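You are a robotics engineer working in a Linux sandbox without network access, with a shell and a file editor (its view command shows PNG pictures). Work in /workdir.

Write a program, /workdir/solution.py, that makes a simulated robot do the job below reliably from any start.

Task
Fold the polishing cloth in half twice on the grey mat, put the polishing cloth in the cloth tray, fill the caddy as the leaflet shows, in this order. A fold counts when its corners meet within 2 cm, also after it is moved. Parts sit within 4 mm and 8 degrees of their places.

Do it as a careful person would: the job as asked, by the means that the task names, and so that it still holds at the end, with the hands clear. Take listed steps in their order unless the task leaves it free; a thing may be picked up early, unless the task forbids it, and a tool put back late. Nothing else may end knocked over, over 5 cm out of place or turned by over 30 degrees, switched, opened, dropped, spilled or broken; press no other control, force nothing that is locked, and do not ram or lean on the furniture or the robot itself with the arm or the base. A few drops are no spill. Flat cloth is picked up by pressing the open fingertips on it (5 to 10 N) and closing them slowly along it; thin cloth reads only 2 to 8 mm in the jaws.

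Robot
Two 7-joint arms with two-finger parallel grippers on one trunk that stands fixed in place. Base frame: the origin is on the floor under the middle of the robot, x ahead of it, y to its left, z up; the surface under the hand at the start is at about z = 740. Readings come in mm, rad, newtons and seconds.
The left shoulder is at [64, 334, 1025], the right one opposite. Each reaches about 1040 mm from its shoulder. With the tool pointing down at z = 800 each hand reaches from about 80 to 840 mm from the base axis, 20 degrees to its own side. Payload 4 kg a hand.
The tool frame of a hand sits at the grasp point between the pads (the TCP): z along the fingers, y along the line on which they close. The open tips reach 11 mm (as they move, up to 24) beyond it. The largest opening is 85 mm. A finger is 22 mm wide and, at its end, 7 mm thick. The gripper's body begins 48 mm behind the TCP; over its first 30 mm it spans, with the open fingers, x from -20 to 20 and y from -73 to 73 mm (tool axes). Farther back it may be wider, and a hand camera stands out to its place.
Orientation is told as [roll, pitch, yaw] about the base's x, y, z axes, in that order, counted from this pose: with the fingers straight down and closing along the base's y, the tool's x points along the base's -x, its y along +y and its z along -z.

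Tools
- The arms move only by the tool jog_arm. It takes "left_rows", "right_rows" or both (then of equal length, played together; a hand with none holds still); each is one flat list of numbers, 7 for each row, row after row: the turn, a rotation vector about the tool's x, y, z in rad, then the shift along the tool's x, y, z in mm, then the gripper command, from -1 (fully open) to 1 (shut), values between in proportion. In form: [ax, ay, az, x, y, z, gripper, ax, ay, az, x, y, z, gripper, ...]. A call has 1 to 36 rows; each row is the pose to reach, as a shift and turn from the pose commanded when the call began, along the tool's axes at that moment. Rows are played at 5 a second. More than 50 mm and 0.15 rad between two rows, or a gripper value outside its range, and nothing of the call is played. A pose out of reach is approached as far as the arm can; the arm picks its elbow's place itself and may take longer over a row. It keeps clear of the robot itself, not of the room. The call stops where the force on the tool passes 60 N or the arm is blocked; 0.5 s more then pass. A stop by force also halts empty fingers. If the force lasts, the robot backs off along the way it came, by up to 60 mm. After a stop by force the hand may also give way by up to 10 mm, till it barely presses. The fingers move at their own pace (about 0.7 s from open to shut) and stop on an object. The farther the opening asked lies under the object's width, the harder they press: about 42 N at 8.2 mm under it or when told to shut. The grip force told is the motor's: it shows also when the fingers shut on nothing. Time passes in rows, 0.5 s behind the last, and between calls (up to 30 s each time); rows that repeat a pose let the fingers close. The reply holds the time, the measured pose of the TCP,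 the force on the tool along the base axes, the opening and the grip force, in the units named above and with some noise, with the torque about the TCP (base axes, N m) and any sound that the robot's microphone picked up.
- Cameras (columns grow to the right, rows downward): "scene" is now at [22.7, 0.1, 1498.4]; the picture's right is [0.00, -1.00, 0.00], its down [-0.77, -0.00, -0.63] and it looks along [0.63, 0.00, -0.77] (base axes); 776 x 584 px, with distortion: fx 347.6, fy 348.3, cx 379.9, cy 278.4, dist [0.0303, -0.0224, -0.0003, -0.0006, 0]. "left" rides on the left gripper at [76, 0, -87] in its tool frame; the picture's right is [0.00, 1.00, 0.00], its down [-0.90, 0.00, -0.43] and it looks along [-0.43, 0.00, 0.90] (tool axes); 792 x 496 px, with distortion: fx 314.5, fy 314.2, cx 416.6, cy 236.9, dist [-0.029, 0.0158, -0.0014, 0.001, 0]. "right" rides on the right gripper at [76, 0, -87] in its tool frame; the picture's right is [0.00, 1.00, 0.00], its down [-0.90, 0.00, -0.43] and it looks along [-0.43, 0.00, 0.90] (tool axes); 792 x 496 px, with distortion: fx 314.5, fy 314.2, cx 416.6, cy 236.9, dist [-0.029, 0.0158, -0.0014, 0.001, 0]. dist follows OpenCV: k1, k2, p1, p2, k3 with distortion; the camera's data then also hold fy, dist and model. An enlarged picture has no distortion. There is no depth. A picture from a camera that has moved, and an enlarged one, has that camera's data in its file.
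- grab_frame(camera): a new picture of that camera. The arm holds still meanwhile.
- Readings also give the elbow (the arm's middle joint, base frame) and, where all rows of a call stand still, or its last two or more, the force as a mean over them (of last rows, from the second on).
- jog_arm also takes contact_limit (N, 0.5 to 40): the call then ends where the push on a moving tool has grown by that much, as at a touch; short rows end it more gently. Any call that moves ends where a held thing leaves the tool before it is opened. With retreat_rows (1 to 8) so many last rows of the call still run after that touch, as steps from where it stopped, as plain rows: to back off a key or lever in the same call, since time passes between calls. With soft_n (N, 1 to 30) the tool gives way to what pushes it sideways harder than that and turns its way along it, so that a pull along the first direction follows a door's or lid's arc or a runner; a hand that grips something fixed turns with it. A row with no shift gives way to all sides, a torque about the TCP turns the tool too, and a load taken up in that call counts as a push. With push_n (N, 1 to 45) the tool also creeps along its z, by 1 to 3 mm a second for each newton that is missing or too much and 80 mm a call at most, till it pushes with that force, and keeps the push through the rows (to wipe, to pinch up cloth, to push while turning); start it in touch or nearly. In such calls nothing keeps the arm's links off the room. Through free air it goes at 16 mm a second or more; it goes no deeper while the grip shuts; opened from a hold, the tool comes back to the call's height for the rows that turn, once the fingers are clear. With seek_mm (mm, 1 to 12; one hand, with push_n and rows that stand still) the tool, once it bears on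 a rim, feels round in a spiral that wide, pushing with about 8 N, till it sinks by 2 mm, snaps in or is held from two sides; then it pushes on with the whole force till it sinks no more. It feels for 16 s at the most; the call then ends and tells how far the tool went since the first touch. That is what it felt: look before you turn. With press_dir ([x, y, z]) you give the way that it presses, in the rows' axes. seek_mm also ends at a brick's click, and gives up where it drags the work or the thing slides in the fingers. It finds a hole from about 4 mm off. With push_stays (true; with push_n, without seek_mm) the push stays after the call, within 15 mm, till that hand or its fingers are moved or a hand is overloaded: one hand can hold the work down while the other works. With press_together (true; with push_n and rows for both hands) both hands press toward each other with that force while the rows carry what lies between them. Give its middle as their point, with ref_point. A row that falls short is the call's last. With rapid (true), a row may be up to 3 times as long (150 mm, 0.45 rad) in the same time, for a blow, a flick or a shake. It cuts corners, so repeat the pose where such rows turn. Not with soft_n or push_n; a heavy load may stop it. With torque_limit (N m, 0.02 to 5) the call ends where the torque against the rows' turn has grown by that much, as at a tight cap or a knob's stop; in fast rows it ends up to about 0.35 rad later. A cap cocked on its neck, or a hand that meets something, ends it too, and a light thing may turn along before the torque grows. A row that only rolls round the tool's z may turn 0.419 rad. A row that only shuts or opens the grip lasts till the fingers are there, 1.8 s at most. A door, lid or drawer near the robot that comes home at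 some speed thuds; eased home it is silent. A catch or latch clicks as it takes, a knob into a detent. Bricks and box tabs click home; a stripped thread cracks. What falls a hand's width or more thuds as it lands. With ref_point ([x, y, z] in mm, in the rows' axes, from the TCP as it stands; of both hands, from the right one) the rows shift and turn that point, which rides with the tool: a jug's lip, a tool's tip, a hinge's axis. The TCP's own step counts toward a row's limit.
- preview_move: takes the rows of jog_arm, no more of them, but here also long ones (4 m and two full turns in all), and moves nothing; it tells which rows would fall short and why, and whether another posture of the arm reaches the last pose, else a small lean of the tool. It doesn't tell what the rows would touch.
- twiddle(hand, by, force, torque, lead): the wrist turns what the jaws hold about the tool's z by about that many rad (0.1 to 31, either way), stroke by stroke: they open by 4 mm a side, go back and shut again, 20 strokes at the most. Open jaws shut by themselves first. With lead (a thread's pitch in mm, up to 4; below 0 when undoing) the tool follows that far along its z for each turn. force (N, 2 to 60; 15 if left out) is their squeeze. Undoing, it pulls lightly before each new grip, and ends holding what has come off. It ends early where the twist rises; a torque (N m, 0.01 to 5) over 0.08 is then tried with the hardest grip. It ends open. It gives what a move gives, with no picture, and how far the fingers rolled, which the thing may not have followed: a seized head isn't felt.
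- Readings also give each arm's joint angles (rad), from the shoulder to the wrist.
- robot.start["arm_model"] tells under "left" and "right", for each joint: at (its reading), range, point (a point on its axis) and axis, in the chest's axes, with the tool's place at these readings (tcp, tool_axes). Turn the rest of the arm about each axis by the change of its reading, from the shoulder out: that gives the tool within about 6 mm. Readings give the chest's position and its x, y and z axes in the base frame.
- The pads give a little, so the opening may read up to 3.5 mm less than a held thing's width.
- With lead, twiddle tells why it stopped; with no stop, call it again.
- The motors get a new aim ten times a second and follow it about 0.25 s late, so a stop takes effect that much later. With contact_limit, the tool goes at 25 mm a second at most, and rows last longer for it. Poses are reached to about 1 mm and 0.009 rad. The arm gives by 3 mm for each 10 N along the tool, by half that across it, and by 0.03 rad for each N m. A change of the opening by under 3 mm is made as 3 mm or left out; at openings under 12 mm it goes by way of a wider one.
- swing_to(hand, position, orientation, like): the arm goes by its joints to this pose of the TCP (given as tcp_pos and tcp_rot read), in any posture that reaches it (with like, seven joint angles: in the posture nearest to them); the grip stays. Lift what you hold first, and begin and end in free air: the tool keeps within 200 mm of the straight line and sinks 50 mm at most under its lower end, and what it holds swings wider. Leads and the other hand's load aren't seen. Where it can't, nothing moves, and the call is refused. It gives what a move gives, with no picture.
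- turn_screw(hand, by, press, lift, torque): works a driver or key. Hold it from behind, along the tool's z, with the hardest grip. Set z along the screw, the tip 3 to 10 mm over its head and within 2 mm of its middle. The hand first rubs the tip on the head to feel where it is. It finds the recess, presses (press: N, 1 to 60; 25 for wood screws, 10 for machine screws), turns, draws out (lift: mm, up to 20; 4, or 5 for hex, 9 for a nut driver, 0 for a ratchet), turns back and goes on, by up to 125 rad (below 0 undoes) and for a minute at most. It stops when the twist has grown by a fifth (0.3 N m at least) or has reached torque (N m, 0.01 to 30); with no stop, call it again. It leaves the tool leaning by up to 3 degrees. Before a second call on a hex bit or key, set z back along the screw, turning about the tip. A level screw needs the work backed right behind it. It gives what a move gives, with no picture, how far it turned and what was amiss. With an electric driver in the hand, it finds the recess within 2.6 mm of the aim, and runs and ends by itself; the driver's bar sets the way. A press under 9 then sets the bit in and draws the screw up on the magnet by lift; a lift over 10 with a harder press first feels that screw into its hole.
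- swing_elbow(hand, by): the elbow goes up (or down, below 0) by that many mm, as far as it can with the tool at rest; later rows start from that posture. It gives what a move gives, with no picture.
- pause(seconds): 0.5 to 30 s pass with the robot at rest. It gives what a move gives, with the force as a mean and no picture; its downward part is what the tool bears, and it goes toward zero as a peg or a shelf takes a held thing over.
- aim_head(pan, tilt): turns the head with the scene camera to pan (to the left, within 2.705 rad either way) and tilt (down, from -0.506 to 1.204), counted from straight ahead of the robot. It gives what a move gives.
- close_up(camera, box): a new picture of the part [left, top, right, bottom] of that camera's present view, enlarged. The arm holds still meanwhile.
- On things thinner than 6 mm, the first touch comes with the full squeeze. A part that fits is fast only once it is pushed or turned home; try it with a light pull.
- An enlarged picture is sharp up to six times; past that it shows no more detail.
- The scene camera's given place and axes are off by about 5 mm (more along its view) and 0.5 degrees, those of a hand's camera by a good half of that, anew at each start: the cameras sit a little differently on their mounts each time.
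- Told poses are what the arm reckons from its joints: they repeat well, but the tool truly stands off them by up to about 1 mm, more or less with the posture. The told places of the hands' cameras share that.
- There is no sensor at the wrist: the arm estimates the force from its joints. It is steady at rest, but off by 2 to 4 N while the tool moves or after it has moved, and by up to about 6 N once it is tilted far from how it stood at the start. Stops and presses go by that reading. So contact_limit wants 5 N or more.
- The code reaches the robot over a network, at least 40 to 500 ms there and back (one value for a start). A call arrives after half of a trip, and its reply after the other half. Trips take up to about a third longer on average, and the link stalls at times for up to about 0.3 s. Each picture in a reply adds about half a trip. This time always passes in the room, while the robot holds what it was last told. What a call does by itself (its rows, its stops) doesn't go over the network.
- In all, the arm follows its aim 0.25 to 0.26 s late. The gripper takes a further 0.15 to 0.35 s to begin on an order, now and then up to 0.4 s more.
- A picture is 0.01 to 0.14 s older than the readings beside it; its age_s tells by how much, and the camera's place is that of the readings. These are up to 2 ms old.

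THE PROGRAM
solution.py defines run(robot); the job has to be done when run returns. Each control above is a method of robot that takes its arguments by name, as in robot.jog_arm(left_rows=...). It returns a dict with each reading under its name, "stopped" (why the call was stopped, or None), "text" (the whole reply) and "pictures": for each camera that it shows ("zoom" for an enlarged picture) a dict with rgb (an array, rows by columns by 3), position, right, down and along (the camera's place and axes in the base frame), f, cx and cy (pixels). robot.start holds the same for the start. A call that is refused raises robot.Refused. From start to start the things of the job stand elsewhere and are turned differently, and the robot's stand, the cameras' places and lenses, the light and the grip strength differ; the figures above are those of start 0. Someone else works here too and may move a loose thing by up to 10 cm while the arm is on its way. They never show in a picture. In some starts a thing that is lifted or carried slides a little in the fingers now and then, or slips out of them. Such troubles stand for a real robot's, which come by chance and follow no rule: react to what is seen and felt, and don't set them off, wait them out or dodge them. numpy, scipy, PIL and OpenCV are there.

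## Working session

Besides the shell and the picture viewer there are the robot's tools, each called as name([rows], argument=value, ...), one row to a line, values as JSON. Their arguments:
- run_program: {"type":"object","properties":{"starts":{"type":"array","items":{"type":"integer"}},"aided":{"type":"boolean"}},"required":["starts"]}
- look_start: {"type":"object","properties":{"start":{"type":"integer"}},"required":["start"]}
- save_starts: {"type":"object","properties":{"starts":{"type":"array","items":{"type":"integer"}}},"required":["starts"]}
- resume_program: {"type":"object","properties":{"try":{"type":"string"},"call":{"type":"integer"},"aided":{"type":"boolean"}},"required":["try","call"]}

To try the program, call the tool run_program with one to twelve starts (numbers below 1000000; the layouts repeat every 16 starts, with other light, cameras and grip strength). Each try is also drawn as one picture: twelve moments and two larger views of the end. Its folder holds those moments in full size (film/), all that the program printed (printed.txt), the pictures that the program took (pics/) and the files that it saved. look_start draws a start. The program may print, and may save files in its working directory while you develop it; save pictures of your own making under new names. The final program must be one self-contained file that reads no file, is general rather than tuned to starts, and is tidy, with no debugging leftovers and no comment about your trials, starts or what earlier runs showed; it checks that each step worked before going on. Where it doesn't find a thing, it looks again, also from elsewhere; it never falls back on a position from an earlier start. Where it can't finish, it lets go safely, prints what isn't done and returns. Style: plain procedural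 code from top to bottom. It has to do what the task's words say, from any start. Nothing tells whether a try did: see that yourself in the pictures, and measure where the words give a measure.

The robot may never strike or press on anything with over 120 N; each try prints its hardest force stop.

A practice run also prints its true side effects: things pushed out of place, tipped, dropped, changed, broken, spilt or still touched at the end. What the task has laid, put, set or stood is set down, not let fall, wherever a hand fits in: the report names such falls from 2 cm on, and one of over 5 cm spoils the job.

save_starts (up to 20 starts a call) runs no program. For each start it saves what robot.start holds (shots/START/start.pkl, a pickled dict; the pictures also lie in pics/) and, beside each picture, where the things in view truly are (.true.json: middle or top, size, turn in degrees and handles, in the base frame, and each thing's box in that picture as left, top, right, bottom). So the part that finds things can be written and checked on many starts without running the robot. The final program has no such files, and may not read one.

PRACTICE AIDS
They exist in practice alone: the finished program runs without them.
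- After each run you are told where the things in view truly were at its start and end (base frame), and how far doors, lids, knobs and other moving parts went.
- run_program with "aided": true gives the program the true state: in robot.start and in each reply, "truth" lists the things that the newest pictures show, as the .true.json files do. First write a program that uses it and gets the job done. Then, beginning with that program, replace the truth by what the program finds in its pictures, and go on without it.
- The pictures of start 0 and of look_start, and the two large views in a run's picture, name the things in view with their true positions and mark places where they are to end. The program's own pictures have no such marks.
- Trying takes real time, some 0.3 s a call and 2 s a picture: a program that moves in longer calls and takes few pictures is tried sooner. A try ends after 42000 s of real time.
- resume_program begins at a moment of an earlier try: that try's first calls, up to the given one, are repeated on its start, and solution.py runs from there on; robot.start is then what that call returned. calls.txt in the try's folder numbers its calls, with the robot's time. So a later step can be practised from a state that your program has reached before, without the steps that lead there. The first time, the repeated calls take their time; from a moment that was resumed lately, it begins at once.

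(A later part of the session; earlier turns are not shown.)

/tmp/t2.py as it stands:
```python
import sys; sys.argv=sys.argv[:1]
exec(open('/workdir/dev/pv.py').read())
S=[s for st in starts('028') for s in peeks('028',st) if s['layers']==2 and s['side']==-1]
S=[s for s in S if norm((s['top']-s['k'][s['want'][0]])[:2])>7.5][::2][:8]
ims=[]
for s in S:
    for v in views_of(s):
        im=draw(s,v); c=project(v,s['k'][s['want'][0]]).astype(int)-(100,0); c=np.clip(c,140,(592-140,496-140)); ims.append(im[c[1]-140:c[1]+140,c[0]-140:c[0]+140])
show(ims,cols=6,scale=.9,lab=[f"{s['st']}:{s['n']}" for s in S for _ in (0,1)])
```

```bash
cd /workdir && cat src/x_run.py src/z_dev.py dev/k2.py; python3 dev/y3.py 070 2>&1 | tail -40
```

```text
# ---------------------------------------------------------------- the job

def note_start(robot):
    """Take in the first readings."""
    start = robot.start
    state.update(robot=robot, now=start, arms=start["arm_model"], gap=dict.fromkeys(HANDS, OPEN), held=None, pinching={},
                 parts={}, seated=set(), tried=[], cameras={}, fix=dict.fromkeys((*HANDS, "scene"), np.zeros(6)))
    state["aim"], state["caddy shift"] = {hand: pose(hand) for hand in HANDS}, np.zeros(3)
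    for hand in HANDS:
        view, (p, R) = view_of(start["pictures"][hand]), pose(hand)
        state["cameras"][hand] = dict(view, place=R.T @ (view["place"] - p), axes=view["axes"] @ R)


def get_ready():
    """Bring the arms into a known posture, find the things and tune the cameras to the arms."""
    robot = state["robot"]
    robot.aim_head(pan=0, tilt=0.9)
    state["cameras"]["scene"] = view_of(robot.grab_frame(camera="scene")["pictures"]["scene"])
    move({"left": (vec(400, 300, 1020),), "right": (vec(430, -230, 1020),)})
    swing("left", vec(300, 420, 1000), upright(X))
    swing("right", vec(380, -260, 1000), upright(X))
    move({"right": (vec(215, -320, 1000),)}, hold=1)
    view = look("scene", vec(560, -60, TABLE), 480)
    tray = find_tray(view)
    need(tray is not None, "the tray is not to be seen")
    state["tray"], state["tray turn"] = tray
    find_bounds(view, tray[0])
    note('bounds', state['front'], state['wall'], *state['leaflet']) #dbg
    survey()
    calibrate()


def calibrate():
    """Tune the hand cameras on the fingers, then the head's on where they see the tray and the caddy."""
    for _ in range(3):
        before = state["tray"], state["caddy"][0]
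        R = pointed(upright(X), X, 0.5)
        travel("left", before[0] + vec(-105, 0, 220), R, OPEN)
        travel("right", vec(before[1][0] - 40, max(before[1][1], state["wall"] + 150), 950), R, OPEN)
        tuned = [calibrate_hand_camera(hand) for hand in HANDS]
        close = find_tray(look("left", before[0], 175)), find_caddy(look("right", before[1], 130))
        for hand in HANDS:
            park(hand)
        view = look("scene", (before[0] + before[1]) / 2, 380)
        seen = find_tray(view), find_caddy(view)
        need(seen[0] and seen[1], "the tray or the caddy is not to be seen")
        state["tray"], state["caddy"] = seen[0][0], seen[1]
        if all(tuned) and all(close) and all(norm(a[0] - b) < 4 for a, b in zip(seen, before)):
            break
    else:
        raise Failed("the cameras can't be tuned")
    true, pixels = np.array([place for place, _ in close]), project(view, np.array([place for place, _ in seen]))
    doubt = vec(3, 3, 6, 0.005, 0.005, 0.005)
    state["fix"]["scene"] = doubt * least_squares(
        lambda q: np.append((project(corrected(view, q * doubt), true) - pixels) * 2, q), np.zeros(6)).x
    state["tray"], state["caddy"] = true[0], close[1]
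    find_bounds(corrected(view, state["fix"]["scene"]), true[0])
    note('calib', true, state['fix']['scene'][:3], state['fix']['scene'][3:] * 1000, state['front'], state['wall']) #dbg


def succeeds(step, /, *arguments, **options):
    """Whether a step runs through without a mishap."""
    try:
        step(*arguments, **options)
    except (Failed, state["robot"].Refused) as trouble:
        note('FAILED', step.__name__, trouble) #dbg
        state["trouble"] = str(trouble)
        return False
    return True


def put_back():
    """Set the held part down on a free place of the mat."""
    name, foot, _ = state["held"]
    p, R = pose("right")
    move({"right": (p + 30 * Z,)}, step=15)
    drop = min(np.min(state["load"][:, :3] @ R[2] - state["load"][:, 3]), foot @ R[2])
    poses = [(level(spot - turned @ foot, TABLE - drop), turned)
             for spot in free_spots(name, lambda place: True)[:6] for turned in (spin(Z, k * np.pi / 4) @ R for k in range(8))]
    set_down(name, *best_pose(poses, width("right") + 15, obstacles(), R, 70)[1:])


def free_hands():
    """After a mishap: set down what is held, open the jaws and lift the hands."""
    for hand in HANDS:
        state["aim"][hand] = pose(hand)
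    if state["held"] and holds(state["held"][0]) and not succeeds(put_back) and state["held"]:
        move({"right": (level(pose("right")[0], TABLE),)}, step=10, contact_limit=6)
        state["aim"]["right"] = pose("right")
        let_go()
    state["held"] = None
    if state["pinching"]:
        places = {hand: tips(hand) - state["origin"] for hand in state["pinching"]}
        ways = {hand: kept_clear(spot(max(ahead, min(up, 220)), left * (0.7 if up > 150 else 1), min(up, 35)), state["aim"][hand][1])
                for hand, (ahead, left, up) in places.items()}
        succeeds(move, ways, step=20, contact_limit=10)
        release(*places)
    for hand in HANDS:
        p, R = state["aim"][hand]
        if p[2] < 860:
            move({hand: [(p + 2 * Z, None, min(width(hand) + 15, OPEN)), (p + 2 * Z,), (p + 90 * Z,)]}, step=20)


def attempt(step, *arguments, tries=4):
    """Do a step, starting it afresh after a mishap."""
    for _ in range(tries):
        if succeeds(step, *arguments):
            return
        succeeds(free_hands)
    raise Failed(state["trouble"])


def fill_caddy():
    """Put the parts into their holes in the leaflet's order, looking after each at what is in."""
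    for _ in range(8):
        survey()
        missing = [name for name in PARTS if name not in state["seated"]]
        if not missing:
            return
        fill_hole(missing[0])
    raise Failed(f"the {missing[0]} won't stay in its hole")


def run(robot):
    note_start(robot)
    steps = [("find the things", get_ready, 3), ("fold the cloth twice and put it in the tray", fold_cloth, 7),
             ("put the caddy back", return_caddy, 3), ("fill the caddy", fill_caddy, 12)]
    while steps and succeeds(attempt, steps[0][1], tries=steps[0][2]):
        del steps[0]
    if steps:
        print(f"Stopped because {state['trouble']}. Not done: {'; '.join(title for title, _, _ in steps)}.")
        if "origin" in state:
            succeeds(return_caddy)
            succeeds(free_hands)
    else:
        print("The cloth lies folded twice in the tray and the caddy is filled.")
    for hand in HANDS:
        if "leaflet" in state and "caddy" in state:
            succeeds(park, hand)


# ---- dev only
import os, re, sys, pickle, time, traceback
say = print
LOG = []
def note(*a):
    def f(x):
        if isinstance(x, np.ndarray): return str(np.round(x, 2 if x.size and abs(x).max() < 7 else 0).tolist()).replace('.0,', ',').replace('.0]', ']').replace(' ', '')
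        if isinstance(x, (float, np.floating)): return f'{x:.2f}'
        return str(x)
    with open('out.txt', 'a') as o: o.write(' '.join(f(x) for x in a) + '\n')
def variant():
    m = re.search(r'start(\d+)', os.getcwd()); return int(m.group(1)) // 16 if m else None
TRUTH = {}
def true_corners(): return np.array(TRUTH['polishing cloth']['own_corners'])
class Spy:
    def __init__(s, robot):
        s.r = robot; s.start = robot.start; s.Refused = robot.Refused; s.n = 0; s.t0 = time.time(); s.clock = 0
        for t in robot.start.get('truth', []): TRUTH[t['name']] = t
    def __getattr__(s, name):
        def call(**kw):
            if time.time() - s.t0 > globals().get('LIMIT', 1e9): raise TimeoutError
            who = '<'.join(f.name for f in traceback.extract_stack()[::-1][1:5] if f.name not in ('move', 'look', 'run', '<module>', '<listcomp>'))
            try: r = getattr(s.r, name)(**kw)
            except s.Refused as e: note('REFUSED', name, who, e); raise
            s.n += 1; s.clock = r.get('clock', s.clock)
            for t in r.get('truth') or []: TRUTH[t['name']] = t
            e = dict(n=s.n, name=name, who=who, kw=kw, r={k: v for k, v in r.items() if k != 'pictures'}, aim=dict(state.get('aim', {})))
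            e['state'] = pickle.dumps({k: v for k, v in state.items() if k not in ('robot', 'cameras', 'now')})
            for k, p in (r.get('pictures') or {}).items():
                e['pic'] = dict(p, rgb=cv2.imencode('.jpg', np.ascontiguousarray(p['rgb']), [1, 97, cv2.IMWRITE_JPEG_SAMPLING_FACTOR, cv2.IMWRITE_JPEG_SAMPLING_FACTOR_444])[1]); e['fix'] = dict(state.get('fix', {}))
            with open('log.pkl', 'ab') as o: pickle.dump(e, o)
            t = f'#{s.n} [{s.clock:.0f} {time.time()-s.t0:.0f}] {name[:5]} {who}'
            if 'left_tcp_pos' in r:
                for h in HANDS:
                    if h + '_rows' in kw or kw.get('hand') == h:
                        t += f" |{h[0]} {r[h+'_tcp_pos']} F{np.round(r[h+'_wrist_force']).astype(int).tolist()} w{r[h+'_gripper_width']} e{np.round(r[h+'_elbow']).astype(int).tolist()} j{np.min(JOINT_LIMIT-np.abs(r[h+'_joint angles'])):.2f}"
                ex = [l for l in r['text'].split('\n') if l and not l.startswith(('clock', 'left_', 'right_', 'chest', 'head', 'left joints', 'right joints', 'truth'))]
                t += ' ' + ' '.join(ex)[:260]
            else: t += ' ' + kw.get('camera', '')
            note(t.replace(', ', ','))
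            return r
        return call
main_run = globals().get('run')
def run(robot):
    try: (globals().get('experiment') or main_run)(Spy(robot))
    except Exception:
        note(traceback.format_exc()); say(traceback.format_exc()[-600:])
def snap(tag, c, r):
    look('scene', c, r)
    if TRUTH: note('K', tag, true_corners() - state['origin'], TRUTH['polishing cloth']['top_z'] - 740)
def tag(name):
    if not TRUTH: note('K', name); return
    k = true_corners(); note('K', name, k - state['origin'], TRUTH['polishing cloth']['top_z'] - 740, round(cdist(k, k).max(), 1))
    if name == 'flat':
        far = np.argsort(-k[:, 2] - k[:, 0])
        state['want'] = {s: [max(part, key=lambda i: s * k[i, 1]) for part in (far[:2], far[2:])] for s in (1, -1)}
    if name == 'tray': say('spread', round(cdist(k, k).max(), 1))
def peeked(hand, corner, side, layers, top, low):
    o = state['origin']; t = ''; w = None
    if TRUTH:
        k = true_corners(); w = state['want'][side] if layers == 2 else (state['want'][1][1], state['want'][-1][1]); t = ('err', top - k[w[0]], (low - k[w[1]])[:2], 'mem', (corner - k[w[1]])[:2], 'rel', k - k[w[1]], list(map(int, w)), round(cdist(k, k).max()))
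    note('P', hand[0], layers, top - o, (low - o)[:2], *t)
    with open('peeks.pkl', 'ab') as f: pickle.dump(dict(n=state['robot'].n, hand=hand, corner=corner, side=side, layers=layers, top=top, low=low, k=true_corners() if TRUTH else None, want=w), f)
LIMIT = 175 * 60
1456 R  4 L -2 b-2 d147 W 6.8 7.2 | iron (  0,  6) (  1, 20) (  3, 11) | twice ( -2,  2) (  0,  9) (  2,  4) | drawn (  1,  7) (  2, 23) (  4, 21) | 21
1457 R-11 L-15 b 6 d148 W 10.8 4.8 | iron (  3, -2) (  2,  1) ( -5, 10) | twice (-15,-18) (-14,-12) (-14, -7) | drawn (  3, -2) (  4,  4) ( -6, 17) | 23
1458 R -1 L-10 b 0 d148 W 8.8 6.5 | iron ( -2,  2) ( -2,  0) ( -4,  3) | twice ( -2,  0) ( -5, -4) ( -6, -4) | drawn ( -1,  2) ( -2,  0) ( -3,  3) | 17
1459 R -1 L -9 b 0 d152 W 10.8 5.6 | iron (  3,  0) (  1, -3) ( -3, 12) | twice (  1,  0) (  0,  1) (  0, -2) | drawn (  3,  0) (  1, -2) ( -2, 12) | 15
1460 R -4 L -4 b 0 d153 W 11.5 4.4 | iron (  4, -3) ( -1, -7) (  6,  1) | twice (  2, -4) ( -5, -6) (  0, -7) | drawn (  4, -2) ( -1, -7) (  7,  1) | 11
1461 R  2 L -6 b-1 d147 W 6.1 5.2 | iron ( -2,  4) (  7,  0) (  5,  9) | twice ( -2,  6) (  3,  0) (  1, -3) | drawn ( -1,  4) (  8,  1) (  5,  9) | 14
1462 R -3 L-11 b 2 d148 W 10.5 6.9 | iron (  3, -6) ( 11,-10) ( -2,  8) | twice ( -3, -4) ( -1, -3) ( -4, -2) | drawn (  5, -4) (  9, -4) ( -3, 32) | 22
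1463 R  7 L -1 b-2 d149 W 9.3 4.8 | iron ( -1,  4) (  7, -6) (  8, -5) | twice ( -7,  6) ( -7, -8) ( -5,-10) | drawn (  0,  3) (  7, -6) (  8, -5) | 14
1467 R  4 L -2 b-2 d150 W 4.4 4.8 | iron ( -3, -4) ( -5, -6) (  0,  1) | twice (-10,  5) (-11,  6) ( -1,  3) | drawn ( -2, -4) ( -2, -6) ( 12,  0) | 14
[[0, 0, 1, -3, 0, 8], [-2, 0, -5, -3, -1, -3], [1, 0, 2, -2, 4, 9], [0, 0, 1, -3, 0, 8]] [[3, 4, 5, 8, 4, 5], [5, 7, 5, 6, 5, 4], [2, 4, 4, 9, 6, 11], [3, 4, 5, 8, 4, 5]]
```

```bash
cd /workdir && for s in 1456 1457 1462 1464 1465 1466; do echo "== $s"; grep -h 'FAILED\|^square\|^K once\|^K wiped\|^K flap\|^K twice\|^K drawn\|^K tray\|^error \|^flap\|^LOST\|^errors' runs/070_start$s/out.txt | cut -c1-130; done
```

```text
== 1456
errors [7,2,0] [-19,-12,0]
errors [22,8,0] [6.03,0.71,0]
errors [2,-9,0] [2,-10,0]
errors [11,3,0] [2.28,-1.54,0]
errors [2,-8,0] [2.28,-2.54,0]
K once [[-12,150,4],[-12,-160,12],[-17,-164,2],[-16,152,2]] 12.00 316.00
flap 16 0
K flap [[-12,150,4],[-12,-160,12],[-17,-164,2],[-16,152,2]] 12.00 316.00
K wiped [[-10,-152,19],[-13,-157,11],[-17,-164,3],[9,-145,17]] 31.00 35.10
flap 38 0
K flap [[-17,-155,11],[-19,-162,7],[-17,-164,1],[-15,-160,14]] 19.00 13.70
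error [-0,-7,0]
K twice [[-17,-155,11],[-19,-162,7],[-17,-164,1],[-15,-160,14]] 19.00 13.70
square [162,166] 376.77 214.39
square [167,166] -24.53 -40.46
K drawn [[91,263,15],[90,247,12],[89,240,8],[93,261,17]] 26.00 24.10
error [-4,-20,0]
error [-3,-9,0]
square [163,167] -25.70 -41.29
flap 28 0
K flap [[90,260,14],[89,246,12],[89,240,6],[92,251,17]] 25.00 21.60
K tray [[90,260,14],[89,246,12],[89,240,6],[92,251,17]] 25.00 21.60
== 1457
errors [3,-10,0] [-14,-16,0]
errors [28,13,0] [-0.94,1.23,0]
errors [3,-9,0] [1,-15,0]
errors [18,7,0] [-7,-1,0]
errors [3,-8,0] [0,-12,0]
errors [18,6,0] [-5.69,-0.77,0]
FAILED fold_cloth the corners of the first fold won't meet
errors [-9,9,0] [2.49,2.6,0]
errors [1,15,0] [6.24,1.85,0]
errors [-1,8,0] [-3.01,0.35,0]
K once [[-3,153,1],[28,-142,1],[17,-153,8],[-1,138,5]] 18.00 306.70
flap 16 18
K flap [[-3,153,1],[28,-142,1],[17,-153,8],[-1,138,5]] 18.00 306.70
K wiped [[17,-143,36],[28,-141,1],[12,-156,3],[20,-149,17]] 36.00 36.70
flap 38 0
K flap [[12,-150,28],[26,-143,1],[11,-161,1],[12,-155,9]] 28.00 31.20
error [-0,-9,0]
K twice [[12,-150,28],[26,-143,1],[11,-161,1],[12,-155,9]] 28.00 31.20
square [165,159] 370.30 210.68
square [166,162] -20.33 -51.68
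K drawn [[47,270,26],[53,253,5],[56,251,6],[57,257,13]] 26.00 29.00
error [5,-16,0]
error [2,-9,0]
square [167,161] -21.06 -51.00
flap 28 0
K flap [[48,263,25],[53,253,5],[56,251,6],[55,254,14]] 25.00 23.90
K tray [[48,263,25],[53,253,5],[56,251,6],[55,254,14]] 25.00 23.90
== 1462
errors [0.11,4.95,0] [-20,-6,0]
errors [1.36,3.2,0] [4.74,-1.06,0]
K once [[-7,144,6],[-9,-156,6],[-10,-153,2],[-7,155,1]] 12.00 311.00
flap 16 0
K flap [[-7,144,6],[-9,-156,6],[-10,-153,2],[-7,155,1]] 12.00 311.00
K wiped [[-11,-147,14],[-10,-154,8],[-12,-153,1],[-13,-143,18]] 27.00 19.70
flap 38 0
K flap [[-13,-156,10],[-15,-157,8],[-12,-153,1],[-16,-155,14]] 20.00 13.70
error [6.01,-0.76,0]
K twice [[-13,-156,10],[-15,-157,8],[-12,-153,1],[-16,-155,14]] 20.00 13.70
square [163,169] 377.98 211.31
FAILED draw_into_tray the cloth slipped
square [162,168] 381.00 210.79
square [160,179] -9.65 -52.85
K drawn [[65,218,16],[61,218,11],[56,222,5],[53,254,15]] 30.00 38.00
error [3,-29,0]
error [1.98,-5.99,0]
square [167,169] -8.88 -54.98
flap 28 0
K flap [[67,212,13],[59,216,12],[56,222,5],[54,230,15]] 26.00 22.30
K tray [[67,212,13],[59,216,12],[56,222,5],[54,230,15]] 26.00 22.30
== 1464
errors [10,8,0] [-4.52,6.43,0]
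errors [6.86,-3.56,0] [2.23,-3.57,0]
errors [7,1,0] [-3.27,2.68,0]
K once [[-22,132,3],[-10,-179,8],[-15,-172,2],[-17,141,1]] 16.00 320.20
flap 16 0
K flap [[-22,132,3],[-10,-179,8],[-15,-172,2],[-17,141,1]] 16.00 320.20
errors [13,3,0] [2.13,-0.87,0]
errors [5.39,-4.37,0] [2.13,-3.87,0]
K once [[-1,139,9],[-11,-174,7],[-15,-172,2],[7,142,1]] 17.00 316.60
flap 16 0
K flap [[-1,139,9],[-11,-174,7],[-15,-172,2],[7,142,1]] 17.00 316.60
K wiped [[-20,-169,15],[-14,-168,8],[-15,-172,2],[38,-89,7]] 23.00 99.10
flap 38 4
K flap [[-21,-171,10],[-14,-168,8],[-15,-172,2],[53,-129,6]] 22.00 85.20
error [-40,-14,0]
FAILED fold_cloth the second fold is far out
errors [2.46,3.34,0] [-7,-2,0]
errors [-5.54,6.09,0] [-6,-7,0]
errors [3.71,2.59,0] [-3.96,-5.67,0]
K once [[6,-150,4],[11,131,3],[-1,159,1],[-7,-152,1]] 17.00 311.10
flap 16 0
K flap [[6,-150,4],[11,131,3],[-1,159,1],[-7,-152,1]] 17.00 311.10
K wiped [[3,-149,4],[-11,-129,26],[-10,-140,34],[-7,-152,1]] 34.00 35.20
flap 38 0
K flap [[9,-149,3],[-12,-139,24],[-7,-162,20],[-7,-152,1]] 29.00 31.30
error [-5.82,6.07,0]
K twice [[9,-149,3],[-12,-139,24],[-7,-162,20],[-7,-152,1]] 29.00 31.30
square [162,180] 394.82 216.58
FAILED fold_cloth the layers of the cloth don't lie on each other
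LOST the cloth slipped ['left']
LOST the cloth slipped ['left']
LOST a hand was stopped on its way to the cloth ['right']
LOST a hand was stopped on its way to the cloth ['right']
LOST a hand was stopped on its way to the cloth ['right']
LOST a hand was stopped on its way to the cloth ['right']
LOST a hand was stopped on its way to the cloth ['right']
FAILED fold_cloth the cloth won't lie flat
FAILED make_room the right arm was stopped on its way
FAILED make_room the right arm was stopped on its way
FAILED make_room the right arm was stopped on its way
FAILED attempt the right arm was stopped on its way
FAILED make_room the right arm was stopped on its way
FAILED make_room the right arm was stopped on its way
FAILED make_room the right arm was stopped on its way
FAILED make_room the right arm was stopped on its way
FAILED fold_cloth the right arm was stopped on its way
FAILED make_room the right arm was stopped on its way
FAILED make_room the right arm was stopped on its way
FAILED make_room the right arm was stopped on its way
FAILED attempt the right arm was stopped on its way
LOST a hand was stopped on its way to the cloth ['right']
LOST a hand was stopped on its way to the cloth ['right']
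LOST a hand was stopped on its way to the cloth ['right']
LOST a hand was stopped on its way to the cloth ['right']
LOST a hand was stopped on its way to the cloth ['right']
LOST a hand was stopped on its way to the cloth ['right']
LOST a hand was stopped on its way to the cloth ['right']
LOST a hand was stopped on its way to the cloth ['right']
== 1465
errors [17,7,0] [-6.13,0.87,0]
errors [2,-8,0] [2.12,-3.88,0]
errors [5.12,1.88,0] [-3.63,-1.13,0]
K once [[-15,148,2],[-10,-163,7],[-16,-158,1],[-11,156,1]] 17.00 319.10
flap 16 0
K flap [[-15,148,2],[-10,-163,7],[-16,-158,1],[-11,156,1]] 17.00 319.10
K wiped [[-22,-156,12],[-13,-151,8],[-19,-149,1],[5,-145,40]] 40.00 46.00
flap 38 18
K flap [[-8,-207,6],[-9,-175,3],[-17,-162,1],[15,-220,5]] 31.00 66.40
error [-25,36,0]
FAILED fold_cloth the second fold is far out
LOST the fingers can't get hold of the cloth ['left']
LOST the fingers can't get hold of the cloth ['left']
FAILED fold_cloth the cloth won't lie flat
errors [18,-13,0] [-4.59,-3.6,0]
errors [12,2,0] [-7,-2,0]
errors [-0.83,-2.56,0] [-11,-6,0]
errors [1.17,-3.31,0] [-8,-3,0]
K once [[-20,-150,8],[15,156,3],[13,154,10],[-15,-146,7]] 18.00 308.00
flap 16 0
K flap [[-20,-150,8],[15,156,3],[13,154,10],[-15,-146,7]] 18.00 308.00
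K wiped [[-20,-150,7],[14,-66,9],[-10,-146,18],[-15,-146,7]] 28.00 90.60
flap 38 0
K flap [[-21,-150,7],[-17,-139,16],[-26,-151,10],[-9,-141,4]] 20.00 20.60
error [-11,-12,0]
error [1.17,-4.13,0]
K twice [[-21,-150,6],[-27,-148,14],[-29,-152,9],[-9,-141,4]] 18.00 23.40
square [160,167] 390.08 209.08
== 1466
errors [18,13,0] [2.02,1.07,0]
errors [-0.84,-3.17,0] [-1,-9,0]
errors [0.91,0.33,0] [2.02,1.32,0]
K once [[-11,138,7],[-15,-170,10],[-19,-172,1],[-10,145,1]] 15.00 317.10
flap 16 0
K flap [[-11,138,7],[-15,-170,10],[-19,-172,1],[-10,145,1]] 15.00 317.10
FAILED fold_cloth the right elbow would come too near the wall
errors [-8,19,0] [5,-8,0]
errors [8,7,0] [2.02,-3.93,0]
errors [21,2,0] [6,-11,0]
errors [13,3,0] [-5.73,0.57,0]
errors [2,-8,0] [2.02,-3.93,0]
K once [[22,154,3],[21,155,1],[5,-159,1],[-4,-154,10]] 19.00 314.40
flap 16 0
K flap [[22,154,3],[21,155,1],[5,-159,1],[-4,-154,10]] 19.00 314.40
K wiped [[-1,-143,13],[124,-39,15],[1,-158,1],[-9,-146,9]] 30.00 171.70
flap 38 910
K flap [[-4,-147,13],[103,-69,7],[1,-157,1],[-9,-146,10]] 23.00 135.90
flap 38 1023
K flap [[-6,-150,14],[112,-69,5],[1,-157,1],[-10,-146,9]] 23.00 144.30
FAILED fold_cloth a layer of the cloth flipped over
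errors [-7,10,0] [8,10,0]
errors [-5,8,0] [14,3,0]
errors [-4.46,6.75,0] [9,3,0]
errors [-8,2,0] [13,-0,0]
errors [-4.46,6.75,0] [2.32,2.99,0]
K once [[-16,156,1],[-8,129,2],[21,-162,12],[22,-155,7]] 18.00 320.30
flap 16 0
K flap [[-16,156,1],[-8,129,2],[21,-162,12],[22,-155,7]] 18.00 320.30
K wiped [[13,-144,19],[26,-138,16],[17,-149,3],[23,-147,2]] 22.00 19.90
flap 38 0
K flap [[5,-152,12],[26,-149,12],[18,-150,2],[23,-147,1]] 20.00 21.70
error [12,-4,0]
error [8,2,0]
K twice [[11,-158,12],[28,-154,12],[18,-151,2],[22,-147,1]] 19.00 19.10
square [171,172] 375.90 199.89
FAILED fold_cloth the layers of the cloth don't lie on each other
```

```bash
cd /workdir && cat dev/y3.py && python3 dev/y3.py 067 068 069 2>&1 | cut -c1-170
```

```text
import sys; a=sys.argv[1:]; sys.argv=sys.argv[:1]
exec(open('/workdir/dev/pv.py').read())
import ast
for run in a:
  A=[]
  for st in starts(run):
    S=[s for s in peeks(run,st) if s['k'] is not None and s['layers']==2]
    if not S: continue
    l=[s for s in S if s['side']==1][-1]; r=[s for s in S if s['side']==-1][-1]
    L=[r['want'][1],r['want'][0],l['want'][0],l['want'][1]]; K={}; W=[]
    for line in open(f'/workdir/runs/{run}_start{st}/out.txt'):
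        t=line.split() or ['']
        if t[0]=='K' and len(t)>2: K[t[1]]=np.array(ast.literal_eval(t[2]),float)[L]
        if t[0]=='depth': b=float(t[2]); dep=float(t[1]); W=[]
        if t[0]=='W' and t[1]=='2': W.append(t[2][:-1])
    if 'tray' not in K: continue
    f=lambda k:' '.join('(%3d,%3d)'%tuple(v[:2]) for v in k[1:]-k[0])
    o=K['once']; end=cdist(K['tray'],K['tray']).max()
    print(st,'R%3d L%3d b%2d d%3d'%(o[1,1]-o[0,1],o[2,1]-o[3,1],b,dep),'W',*W,'| iron',f(K['flap']),'| twice',f(K['twice']),'| drawn',f(K['drawn']),'| %d'%end)
    if end<30: A.append([(K[n][1:]-K[n][0])[:,:2].ravel() for n in('flap','twice','drawn','tray')])
  print(np.round(np.median(A,axis=0)).astype(int).tolist(),np.round(np.std(A,axis=0)).astype(int).tolist())
Traceback (most recent call last):
  File "/workdir/dev/y3.py", line 19, in <module>
    print(st,'R%3d L%3d b%2d d%3d'%(o[1,1]-o[0,1],o[2,1]-o[3,1],b,dep),'W',*W,'| iron',f(K['flap']),'| twice',f(K['twice']),'| drawn',f(K['drawn']),'| %d'%end)
                                                                                                                                        ~^^^^^^^^^
KeyError: 'drawn'
```

```bash
cd /workdir && grep -h '^P l 2\|^rub\|^errors\|FAILED' runs/070_start1457/out.txt | head -32 | cut -c1-200
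```

```text
P l 2 [-11,151,7] [-11,149] err [-1.87,2.36,4] [0.13,-3.89] mem [-1.62,-3.89] rel [[2,-4,2],[13,-303,2],[1,-314,0],[0,0,0]] [0, 3] 314
errors [3,-10,0] [-14,-16,0]
rub right [28,-122,0] [-14,-18,0]
P l 2 [-37,134,5] [-12,154] err [-0.37,1.86,4] [-0.87,1.61] mem [0.13,-3.89] rel [[-26,-21,0],[1,-321,3],[0,-315,0],[0,0,0]] [0, 3] 321
errors [28,13,0] [-0.94,1.23,0]
rub left [74,117,0] [37,2,-0]
rub left [18,111,0] [-1,11,0]
P l 2 [-7,155,6] [-7,154] err [-2.87,0.36,4] [3.13,1.61] mem [-1.87,1.61] rel [[6,2,1],[1,-307,10],[-2,-315,0],[0,0,0]] [0, 3] 317
errors [3,-9,0] [1,-15,0]
rub right [12,-126,0] [1,-16,0]
P l 2 [-27,140,5] [-11,154] err [-0.12,1.86,4] [-1.37,1.61] mem [3.13,1.61] rel [[-17,-15,0],[5,-321,9],[-2,-317,0],[0,0,0]] [0, 3] 321
errors [18,7,0] [-7,-1,0]
rub left [84,123,0] [24,1,-0]
rub left [18,116,0] [-0.23,4.75,0] right [19,-140,0] [-7,-0,0]
P l 2 [-8,154,7] [-8,154] err [-2.62,2.36,4] [2.38,1.36] mem [-1.37,1.61] rel [[5,-1,2],[-1,-310,10],[-4,-316,0],[0,0,0]] [0, 3] 316
errors [3,-8,0] [0,-12,0]
rub right [10,-129,0] [0,-14,0]
P l 2 [-26,140,7] [-11,155] err [-0.37,1.61,6] [-0.62,1.86] mem [2.38,1.36] rel [[-16,-14,0],[2,-321,10],[-4,-317,0],[0,0,0]] [0, 3] 321
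errors [18,6,0] [-5.69,-0.77,0]
rub left [85,124,0] [24,1,-0]
rub left [19,117,0] [-0.21,4.45,0] right [16,-141,0] [-5.72,-0.28,0]
FAILED fold_cloth the corners of the first fold won't meet
P l 2 [8,139,5] [-4,156] err [2,14,2] [-1.12,1.61] mem [-1.62,-2.89] rel [[0,0,0],[26,-293,0],[25,-312,3],[9,-29,2]] [3, 0] 313
errors [-9,9,0] [2.49,2.6,0]
rub right [135,-129,0] [3.53,0.35,-0]
rub left [36,116,0] [-9,8,0]
P l 2 [-2,133,7] [-4,156] err [-0.12,3.61,3] [-1.12,2.11] mem [-1.12,2.61] rel [[0,0,0],[28,-293,0],[25,-314,2],[1,-24,3]] [3, 0] 315
errors [1,15,0] [6.24,1.85,0]
rub right [131,-128,0] [8,1,-0]
rub left [28,110,0] [-1,14,0]
P l 2 [-1,140,7] [-4,156] err [0.38,1.11,2] [-1.12,2.11] mem [-1.12,2.11] rel [[0,0,0],[31,-295,0],[20,-306,7],[2,-15,4]] [3, 0] 307
errors [-1,8,0] [-3.01,0.35,0]
```

```bash
cd /workdir && python3 dev/y3.py 068 069 2>&1 | cut -c1-170
```

```text
1424 R  1 L -4 b 1 d144 W 6.8 3.6 | iron ( -1,  3) ( -2,-11) ( -8, -9) | twice ( -1,  3) ( -2,-11) ( -8, -9) | drawn (  2,  5) (  4,  0) (  0,  2) | 14
1425 R  2 L -9 b 4 d149 W 12.0 4.7 | iron (  0, -1) ( -4,  5) (  0, -3) | twice (  0, -1) ( -4,  5) (  0, -3) | drawn (  3,  0) (  1,  3) (  4, 25) | 15
1426 R  5 L -5 b 0 d151 W 10.4 4.1 | iron ( -3,  7) ( -4, -3) (  5, -4) | twice ( -4,  4) ( -4, -8) ( -3,-10) | drawn ( -1,  3) (  2, -7) (  4, -8) | 11
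1427 R 10 L -5 b-2 d142 W 7.7 4.1 | iron ( -5, 19) (  4,-12) ( -1,  9) | twice ( -9, 13) (  8,-28) ( -3, -8) | drawn ( -4,  9) ( 19,-16) (  9, -1) | 33
1428 R -7 L -6 b 6 d145 W 4.8 2.4 3.2 | iron (  7, -4) ( 30,-11) ( 14,-19) | twice (  7, -4) ( 30,-11) ( 14,-19) | drawn (  4, -3) ( 29,-24) ( 19,-12) | 36
1430 R -1 L  1 b-1 d149 W 5.0 5.8 | iron ( -5,  3) (  3, -2) ( 10,  2) | twice ( -6,  3) ( -1, -5) ( -1, -3) | drawn ( -4,  7) (  1,  4) ( -5, 28) | 20
1431 R  8 L -2 b-1 d147 W 9.6 5.6 | iron ( -7,  9) (  0,  2) ( -3, -1) | twice ( -8,  8) (  0,  1) ( -4, -1) | drawn ( -3,  5) (  4,  0) (  1,  8) | 15
1433 R  6 L -5 b 0 d144 W 8.0 11.2 | iron ( -2,  4) ( -4,  0) ( -2,  0) | twice ( -2,  4) ( -4,  0) ( -2,  0) | drawn (  2,  3) (  0,  0) (  0, 12) | 15
1434 R  2 L  2 b-1 d146 W 10.4 3.2 | iron ( -4,  8) (  3,  5) ( -5, 11) | twice ( -5,  6) (  2, -3) (  0, -4) | drawn (  0,  1) ( 10, -8) ( 10,  0) | 13
1436 R 15 L  1 b-2 d153 W 4.1 11.2 | iron (-12, 25) (-12,  1) (  2, -2) | twice (-12, 25) (-12,  1) (  2, -6) | drawn (-22, 20) (-15, -4) ( -6, -3) | 29
1438 R  2 L -2 b-1 d149 W 8.1 7.1 | iron ( -2, 17) ( -4, -6) (-10, 14) | twice ( -3, 17) ( -6,-11) (-10,  1) | drawn ( -3, 17) ( -8, -1) (-12, 13) | 22
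1439 R  6 L -6 b 0 d152 W 11.5 4.8 | iron (  7,  7) (  4, 13) (  3, 12) | twice ( 11, -5) (  5,-24) ( -3, -8) | drawn ( 12, -2) ( 11,-11) (  7,  0) | 19
[[-2, 7, -3, 0, -1, 0], [-4, 4, -3, -4, -2, -4], [0, 4, 2, 0, 0, 5], [0, 2, 3, -6, 0, 2]] [[5, 7, 5, 6, 6, 7], [6, 8, 4, 8, 4, 4], [8, 7, 7, 5, 6, 11], [7, 8, 7, 5, 6, 6]
1440 R  1 L -4 b-2 d149 W 10.0 8.4 | iron (  0,  1) (  0, -1) ( 16, -7) | twice ( -5,  2) ( -7,  0) (  0, -6) | drawn (  1,  1) (  1, -2) ( 14,  5) | 12
1443 R -1 L -4 b-2 d142 W 10.9 4.1 | iron ( -3, -2) ( -2, -9) ( -5, -5) | twice ( -3, -2) ( -2, -9) ( -5, -5) | drawn (  1,  1) (  0, -3) ( -4,  9) | 12
1444 R -3 L -9 b 2 d141 W 5.3 3.9 | iron ( -2, -1) (  3, -8) (  3, -6) | twice ( -2, -1) (  3, -8) (  3, -6) | drawn ( -1,  0) (  3, -7) (  2,  4) | 14
1445 R-10 L  0 b 0 d146 W 6.5 13.3 | iron (  0, -6) ( -2,-12) (-11,  2) | twice (  0, -6) ( -2,-12) ( -7, -3) | drawn ( -1, -2) (  1, -5) ( -9, 17) | 11
1446 R -1 L -7 b 0 d151 W 6.1 4.8 | iron (  9,  2) ( -5, -9) ( -8, -5) | twice (  9,  2) ( -5, -9) ( -8, -5) | drawn ( 10,  3) (  2, -1) (  4,  1) | 23
1448 R  7 L -4 b-2 d150 W 7.1 4.0 | iron (  0, -2) ( 10,-20) (  4,-13) | twice (  0, -2) ( 10,-20) (  4,-13) | drawn (  2, -5) ( 14,-18) ( 12,-15) | 21
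1449 R -3 L-12 b 4 d149 W 11.5 7.3 | iron (  2,  5) (-11, -6) (  2,-81) | twice (  4,  9) ( -8,  3) (-10,-12) | drawn (  4,  5) ( -4,  1) (  2, -6) | 31
1451 R -3 L -4 b 0 d150 W 10.4 4.1 | iron (  2, -1) (  2,  2) ( -7,  9) | twice (  3, -2) (  1,  0) ( -7,  4) | drawn (  1, -1) (  0,  1) ( -7, 16) | 15
1452 R-11 L-29 b 6 d138 W 5.5 7.2 | iron ( -1, -8) ( 28, 21) ( 10,-36) | twice ( -2, -7) ( 21, 46) (-11, -3) | drawn ( -2, -5) ( 17, 50) (-10,  0) | 59
1453 R -9 L -9 b 1 d145 W 6.5 4.4 | iron (  9, -2) ( 26,-29) ( 36,-53) | twice (  1, 23) ( 13, -8) ( 19,-35) | drawn ( -1, 23) ( 13, -7) ( 20,-29) | 56
1454 R -4 L -8 b 2 d151 W 11.2 7.6 | iron (  2, -3) (  0, -9) ( -4, -6) | twice (  2, -3) (  0, -9) ( -4, -6) | drawn (  3, -1) (  3, -3) ( -3,  7) | 12
1455 R-10 L-35 b 0 d143 W 4.8 8.5 | iron ( 10,-11) ( 40, 23) ( -9, 16) | twice ( 10,-11) ( 41, 17) ( -6,  1) | drawn ( 11,-12) ( 47, 22) (  5, 10) | 52
[[0, -2, 0, -9, -4, -6], [0, -2, -1, -9, -4, -6], [1, 0, 2, -3, 0, 6], [0, 0, 0, -4, -2, 4]] [[3, 2, 4, 6, 8, 6], [4, 2, 5, 6, 4, 4], [3, 2, 4, 5, 8, 9], [4, 3, 5, 5, 3, 
```

```bash
cd /workdir && cat src/a_core.py | sed -n 1,254p
```

```text
"""Fold the polishing cloth twice, lay it in the tray, then fill the cleaning caddy.

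Lengths are in mm, angles in rad, places in the robot's base frame.
"""
import cv2
import numpy as np
from scipy import ndimage
from scipy.fft import irfft2, rfft2
from scipy.optimize import least_squares, minimize
from scipy.spatial.distance import cdist
from scipy.spatial.transform import Rotation

HANDS = ("left", "right")
SIDE = {"left": 1, "right": -1}
OTHER = {"left": "right", "right": "left"}
X, Y, Z = np.eye(3)
TOOL_DOWN = np.diag([-1.0, 1.0, -1.0])
TABLE = 740.0
OPEN = 85.0

SHOULDER = {"left": np.array([60.0, 332.0, 1025.0]), "right": np.array([60.0, -332.0, 1025.0])}
UPPER_ARM, FOREARM, WRIST_TO_TCP = 421.0, 314.5, 309.5
JOINT_SIGN = {"left": np.array([-1, 1, 1, 1, 1, 1, 1]), "right": np.array([1, 1, -1, 1, -1, 1, -1])}
JOINT_LIMIT = np.array([3.054, 2.199, 3.054, 2.53, 3.054, 2.042, 3.054])

MAT = (690, 910)
TRAY = (230, 22)
LEAFLET = 420
CLOTH = 315
LEAD = 6  # The first fold lays its top layer this far to the right, as the second fold draws it back.
CADDY = (204, 58, 28)
COLOURS = {"teal": (187, 19, 0.17), "red": (9, 16, 0.55), "green": (135, 32, 0.2), "yellow": (48, 14, 0.38), "blue": (209, 13, 0.33)}
# In the leaflet's order. Shapes are rings (height, radius) from the foot up; a hole is (place along the caddy, diameter).
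PARTS = {
    "cleaner bottle": {
        "colour": "teal", "width": 34, "squeeze": 28, "middle": 44, "grip": 72, "slope": 0, "label": True,
        "hole": (76, 35.6),
        "shape": [("colour", [(0, 17), (28, 17)]), ("unsure", [(28, 17), (68, 17)]), ("colour", [(68, 17), (76, 17), (82, 11)]),
                  ("white", [(82, 9.5), (97, 9.5), (112, 6.5)])]},
    "dust blower": {
        "colour": "red", "width": 50, "squeeze": 35, "middle": 57, "grip": 59, "slope": 0.2, "label": False,
        "hole": (18, 29.6),
        "shape": [("black", [(0, 14), (26, 14)]),
                  ("colour", [(26, 14), (33, 20), (44, 24), (57, 25), (70, 24.5), (81, 21), (89, 13)]),
                  ("black", [(89, 9), (98, 4)]), ("black", [(98, 4), (128, 2)])]},
    "swab tube": {
        "colour": "green", "width": 24, "squeeze": 19, "middle": 42, "grip": 72, "slope": 0, "label": True,
        "hole": (-38, 24.6),
        "shape": [("colour", [(0, 11.5), (30, 11.5)]), ("white", [(30, 11.5), (61, 11.5)]), ("colour", [(61, 11.5), (68, 11.5)]),
                  ("colour", [(68, 12.5), (83, 12.5)])]},
    "lens brush": {
        "colour": "yellow", "width": 17, "squeeze": 9, "middle": 42, "grip": 64, "slope": 0, "label": False,
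        "hole": (-84, 19),
        "shape": [("colour", [(0, 8.6), (84, 8.6)]), ("unsure", [(84, 6), (98, 6)]), ("black", [(98, 6), (115, 7.5), (125, 5)])]},
}
HOLE_DEPTH = 23

state = {}


class Failed(Exception):
    """A step did not work out."""


def need(condition, trouble):
    if not condition:
        raise Failed(trouble)


# ---------------------------------------------------------------- geometry

def vec(*values):
    return np.array(values, float)


def norm(v):
    return float(np.linalg.norm(v))


def unit(v):
    return np.asarray(v, float) / (norm(v) + 1e-12)


def level(p, z=0.0):
    return vec(p[0], p[1], z)


def heading(angle):
    return vec(np.cos(angle), np.sin(angle), 0)


def bearing(v):
    return float(np.arctan2(v[1], v[0]))


def wrap(angle):
    return (angle + np.pi) % (2 * np.pi) - np.pi


def spin(axis, angle):
    return Rotation.from_rotvec(unit(axis) * angle).as_matrix()


def turn_between(first, second):
    return Rotation.from_matrix(second @ first.T).as_rotvec()


def upright(camera_side):
    """The tool straight down, with its camera on the given side."""
    x = unit(level(camera_side))
    return np.column_stack([x, np.cross(-Z, x), -Z])


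def pointed(R, toward, angle):
    """The tool tipped so that its fingers point more toward a level direction."""
    return spin(np.cross(-Z, level(toward)), angle) @ R


def tip_length(gap):
    """How far the fingertips reach beyond the TCP at this opening."""
    return 24 - 57.15 + np.sqrt(57.15 ** 2 - (gap / 2 - 6.2) ** 2)


def tips_at(p, R, gap=0.0):
    """The waypoint that has the middle of the fingertips at p."""
    return p - tip_length(gap) * R[:, 2], R, gap


# ---------------------------------------------------------------- arms

def pose(hand):
    now = state["now"]
    R = Rotation.from_euler("xyz", now[hand + "_tcp_rot"]).as_matrix() @ TOOL_DOWN
    return np.array(now[hand + "_tcp_pos"], float), R


def tips(hand):
    p, R = pose(hand)
    return p + tip_length(state["gap"][hand]) * R[:, 2]


def width(hand):
    return state["now"][hand + "_gripper_width"]


def joints(hand):
    return np.array(state["now"][hand + "_joint angles"])


def move(ways, step=40.0, hold=0, **options):
    """Play each hand's waypoints (place, rotation, opening; None keeps it) in straight lines.

    Returns whether the hands got there.
    """
    ways = {hand: way if isinstance(way, list) else [way] for hand, way in ways.items()}
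    last = {hand: (*state["aim"][hand], state["gap"][hand]) for hand in ways}
    rows = {hand: [] for hand in ways}
    for goals in zip(*ways.values()):
        count, legs = 1, {}
        for hand, goal in zip(ways, goals):
            goal = (*goal, None, None)
            p, R, gap = (old if new is None else new for old, new in zip(last[hand], goal))
            turn = Rotation.from_matrix(last[hand][1].T @ R).as_rotvec()
            count = max(count, int(np.ceil(max(norm(p - last[hand][0]) / step, norm(turn) / 0.145))))
            legs[hand] = (*last[hand][:2], p - last[hand][0], turn, gap)
            last[hand] = (p, R, gap)
        for hand, (p, R, shift, turn, gap) in legs.items():
            rows[hand] += [(p + shift * k, R @ Rotation.from_rotvec(turn * k).as_matrix(), gap)
                           for k in np.arange(1, count + 1) / count]
    rows = {hand: played + played[-1:] * hold for hand, played in rows.items()}
    while rows[hand]:
        count = safe_rows(rows.get("right", []), 92)
        if count == 0:
            raise_elbow()
            count = safe_rows(rows["right"], 92) or min(safe_rows(rows["right"], 62), 4)
            need(count, "the right elbow would come too near the wall")
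        lists = {}
        for hand in ways:
            p0, R0 = state["aim"][hand]
            lists[hand + "_rows"] = [
                float(number) for p, R, gap in rows[hand][:count]
                for number in (*Rotation.from_matrix(R0.T @ R).as_rotvec(), *R0.T @ (p - p0), 1 - 2 * gap / OPEN)]
        state["now"] = now = state["robot"].jog_arm(**lists, **options)
        arrived = not now["stopped"] and "out of reach" not in now["text"]
        for hand in ways:
            p, R, state["gap"][hand] = rows[hand][:count][-1]
            state["aim"][hand] = (p, R) if arrived and "push_n" not in options else pose(hand)
            del rows[hand][:count]
        if not arrived:
            return False
    return True


def arm_at(hand, angles):
    """The tool's place and rotation, the joints' places and their axes at these joint angles."""
    model, R, shift, points, axes = state["arms"][hand], np.eye(3), state["now"]["chest position"], [], []
    for at, point, axis, angle in zip(model["at"], model["point"], model["axis"], angles):
        points.append(R @ point + shift)
        axes.append(R @ axis)
        turn = spin(axes[-1], angle - at)
        R, shift = turn @ R, turn @ (shift - points[-1]) + points[-1]
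    return R @ model["tcp"] + shift, R @ np.transpose(model["tool_axes"]), np.array(points), np.array(axes)


def elbow_strayed(hand):
    """How far the elbow is from its highest place."""
    return norm(state["now"][hand + "_elbow"] - posture(hand, *state["aim"][hand])[1])


def raise_elbow():
    """Bring the right elbow back up and away from the wall, with the hand staying where it is."""
    if elbow_strayed("right") > 25:
        if pose("right")[0][2] > 930 and "right" not in state["pinching"]:
            swing("right", *state["aim"]["right"])
        elif joints("right")[5] > 0.25:
            state["now"] = state["robot"].swing_elbow(hand="right", by=150)


def safe_rows(rows, margin):
    """How many of these rows the right arm can play, by the least joint motion, before its elbow nears the wall."""
    angles, wall = joints("right"), state.get("wall", -490)
    first = arm_at("right", angles)[2][3, 1]
    for count, (p, R, _) in enumerate(rows[:36]):
        for _ in range(3):
            at, turned, points, axes = arm_at("right", angles)
            slopes = np.hstack([np.cross(axes, at - points) / 1000, axes]).T
            angles = angles + np.linalg.lstsq(slopes, np.append((p - at) / 1000, turn_between(turned, R)), rcond=0.01)[0]
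        if points[3, 1] < min(np.clip(posture("right", p, R)[1][1] - 20, wall + 62, wall + margin), max(first - 2, wall + 56)):
            return count
    return 36


def swing(hand, p, R):
    """Go by the joints to a pose in free air, ending with the elbow up."""
    rot = Rotation.from_matrix(R @ TOOL_DOWN).as_euler("xyz")
    state["now"] = now = state["robot"].swing_to(hand=hand, position=[float(v) for v in p], orientation=list(map(float, rot)),
                                                 like=[float(v) for v in posture(hand, p, R)[0]])
    state["aim"][hand] = pose(hand)
    need(not now["stopped"], f"the {hand} arm was stopped on its way")


def posture(hand, p, R):
    """Joint angles, elbow place and room to the arm's limits (rad) at a pose, with the elbow up."""
    wrist, shoulder = p - WRIST_TO_TCP * R[:, 2], SHOULDER[hand]
    span, line = norm(wrist - shoulder), unit(wrist - shoulder)
    hinge = unit(np.cross(Z, line))
    along = min((UPPER_ARM ** 2 - FOREARM ** 2 + span ** 2) / (2 * span), UPPER_ARM)
    upper = along * line + np.sqrt(UPPER_ARM ** 2 - along ** 2) * np.cross(line, hinge)
    fore = unit(wrist - shoulder - upper)
    M = np.array([np.cross(hinge, fore), hinge, fore]) @ R @ np.diag([-1.0, -1.0, 1.0])
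    angles = vec(bearing(line), np.arctan2(upper @ unit(level(line)), upper[2]), 0, np.arccos(np.clip(fore @ unit(upper), -1, 1)),
                 np.arctan2(M[1, 2], M[0, 2]), np.arccos(np.clip(M[2, 2], -1, 1)), np.arctan2(M[2, 1], -M[2, 0]))
    room = min(*(JOINT_LIMIT - np.abs(angles)), angles[3] - 0.1, angles[5] - 0.2)
    return angles * JOINT_SIGN[hand], shoulder + upper, room
```

```bash
cd /workdir && diff -r src dev/src_070 && echo same; ls runs | tail -3
```

```text
same
070_start1465
070_start1466
070_start1467
```

```bash
cd /workdir && n=$(grep -n 'FAILED fold_cloth the right elbow' runs/070_start1466/out.txt | cut -d: -f1); grep -h '^bounds\|^calib\|^origin' runs/070_start1466/out.txt | head -3 | cut -c1-200; sed -n "$((n-16)),$((n+1))p" runs/070_start1466/out.txt | sed 's/|l [^|]*//' | cut -c1-190; grep -c 'too near the wall' runs/06[4-9]*/out.txt | grep -v ':0'
```

```text
bounds 351.63 -477.75 [853,59,740] [762,-351,740]
calib [[568,300,740],[620,-319,768]] [1.36,1.3,6.17] [3.27,-3.74,1.47] 348.86 -487.64
origin [404,-21,740] 348.86
#114 [230 1851] jog_a carry<fold_again<fold_cloth |r [460.7,53.1,800.9] F[-1,0,-2] w4.0 e[225,-85,1325] j0.91 
#115 [230 1857] close left_behind<fold_again<fold_cloth right
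behind 0.00 [[-50,18,26],[-77,-235,-27],[-83,-241,-37],[-21,16,-4]]
#116 [233 1894] jog_a carry<fold_again<fold_cloth |r [458.8,7.6,834.2] F[-1,-1,-2] w3.6 e[273,-215,1369] j0.67 
#117 [235 1917] jog_a carry<fold_again<fold_cloth |r [457.3,-10.1,841.1] F[1,0,-2] w3.2 e[292,-266,1370] j0.60 
#118 [236 1931] swing raise_elbow<fold_again<fold_cloth<succeeds |r [457.3,-10.1,841.3] F[1,0,-2] w3.2 e[292,-266,1370] j0.60 right hand out of reach,approached as far as the arm can: row 1
#119 [237 1948] jog_a carry<fold_again<fold_cloth |r [456.3,-26.7,846.1] F[-2,0,-2] w3.2 e[311,-319,1362] j0.55 
#120 [238 1967] swing raise_elbow<fold_again<fold_cloth<succeeds |r [456.3,-26.7,846.1] F[-2,0,-2] w3.2 e[301,-295,1368] j0.54 right hand out of reach,approached as far as the arm can: row 1
#121 [239 1984] jog_a carry<fold_again<fold_cloth |r [456.1,-43.1,847.6] F[-1,-1,-2] w3.2 e[322,-350,1353] j0.51 
#122 [241 2006] swing raise_elbow<fold_again<fold_cloth<succeeds |r [455.6,-43.6,847.3] F[0,-1,-1] w3.2 e[315,-321,1360] j0.50 right hand out of reach,approached as far as the arm can: row 1
#123 [242 2023] jog_a carry<fold_again<fold_cloth |r [454.3,-64.6,842.1] F[-1,1,-2] w3.2 e[343,-381,1332] j0.48 
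#124 [243 2042] swing raise_elbow<fold_again<fold_cloth<succeeds |r [454.7,-64.3,842.5] F[-2,1,0] w3.2 e[341,-357,1337] j0.48 right hand out of reach,approached as far as the arm can: row 1
#125 [244 2059] jog_a carry<fold_again<fold_cloth |r [452.9,-87.5,831.8] F[-1,1,-2] w3.2 e[355,-384,1320] j0.48 
#126 [245 2075] swing raise_elbow<carry<fold_again |r [452.8,-87.8,831.6] F[0,0,-1] w3.2 e[355,-384,1320] j0.48 right hand out of reach,approached as far as the arm can: row 1
#127 [247 2100] jog_a carry<fold_again<fold_cloth |r [448.7,-137.4,787.8] F[-2,-1,-1] w3.2 e[377,-422,1285] j0.48 
#128 [248 2119] swing raise_elbow<carry<fold_again |r [448.6,-137.1,788.0] F[-2,-1,-1] w3.2 e[377,-421,1286] j0.48 right hand out of reach,approached as far as the arm can: row 1
FAILED fold_cloth the right elbow would come too near the wall
#129 [249 2135] jog_a succeeds<free_hands<succeeds |r [448.5,-137.0,788.0] F[-2,-1,-1] w3.2 e[377,-421,1286] j0.48 
runs/067_start1410/out.txt:1
runs/067_start1414/out.txt:1
```

```bash
cd /workdir && cat dev/t2.py; cat dev/sv.py; python3 dev/t2.py 070:1465 070:1464 069:1449 070:1466
```

```text
import sys; a=sys.argv[1:]; sys.argv=sys.argv[:1]
exec(open('/workdir/dev/pv.py').read())
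ims=[];lab=[]
for x in a:
    run,st=x.split(':'); st=int(st)
    P=pics(run,st,'(^fold_again.*scene|stray_edges|left_behind)')[:5]
    P+=P[-1:]*(5-len(P))
    for e in P:
        v=V(e); im=bgr(v)
        if v['axes'][1][2]>0: im=np.ascontiguousarray(im[::-1,::-1])
        ims.append(cv2.resize(im,(776,584))); lab.append(f"{st} #{e['n']}")
show(ims,5,0.42,lab)
# sv.py RUN:ST.. REGEX scale cols : pictures of experiments (hand views turned upright)
import sys; a=sys.argv[1:]; sys.argv=sys.argv[:1]
exec(open('/workdir/dev/dl.py').read())
ims=[];lab=[]
for s in a[0].split(','):
    run,st=s.split(':')
    for e in pics(run,int(st),a[1]):
        v=V(e); im=bgr(v)
        if v['axes'][1][2]>0: im=np.ascontiguousarray(im[::-1,::-1])
        ims.append(im); lab.append(f"{s} #{e['n']}")
show(ims,int(a[3]),float(a[2]),lab)
```

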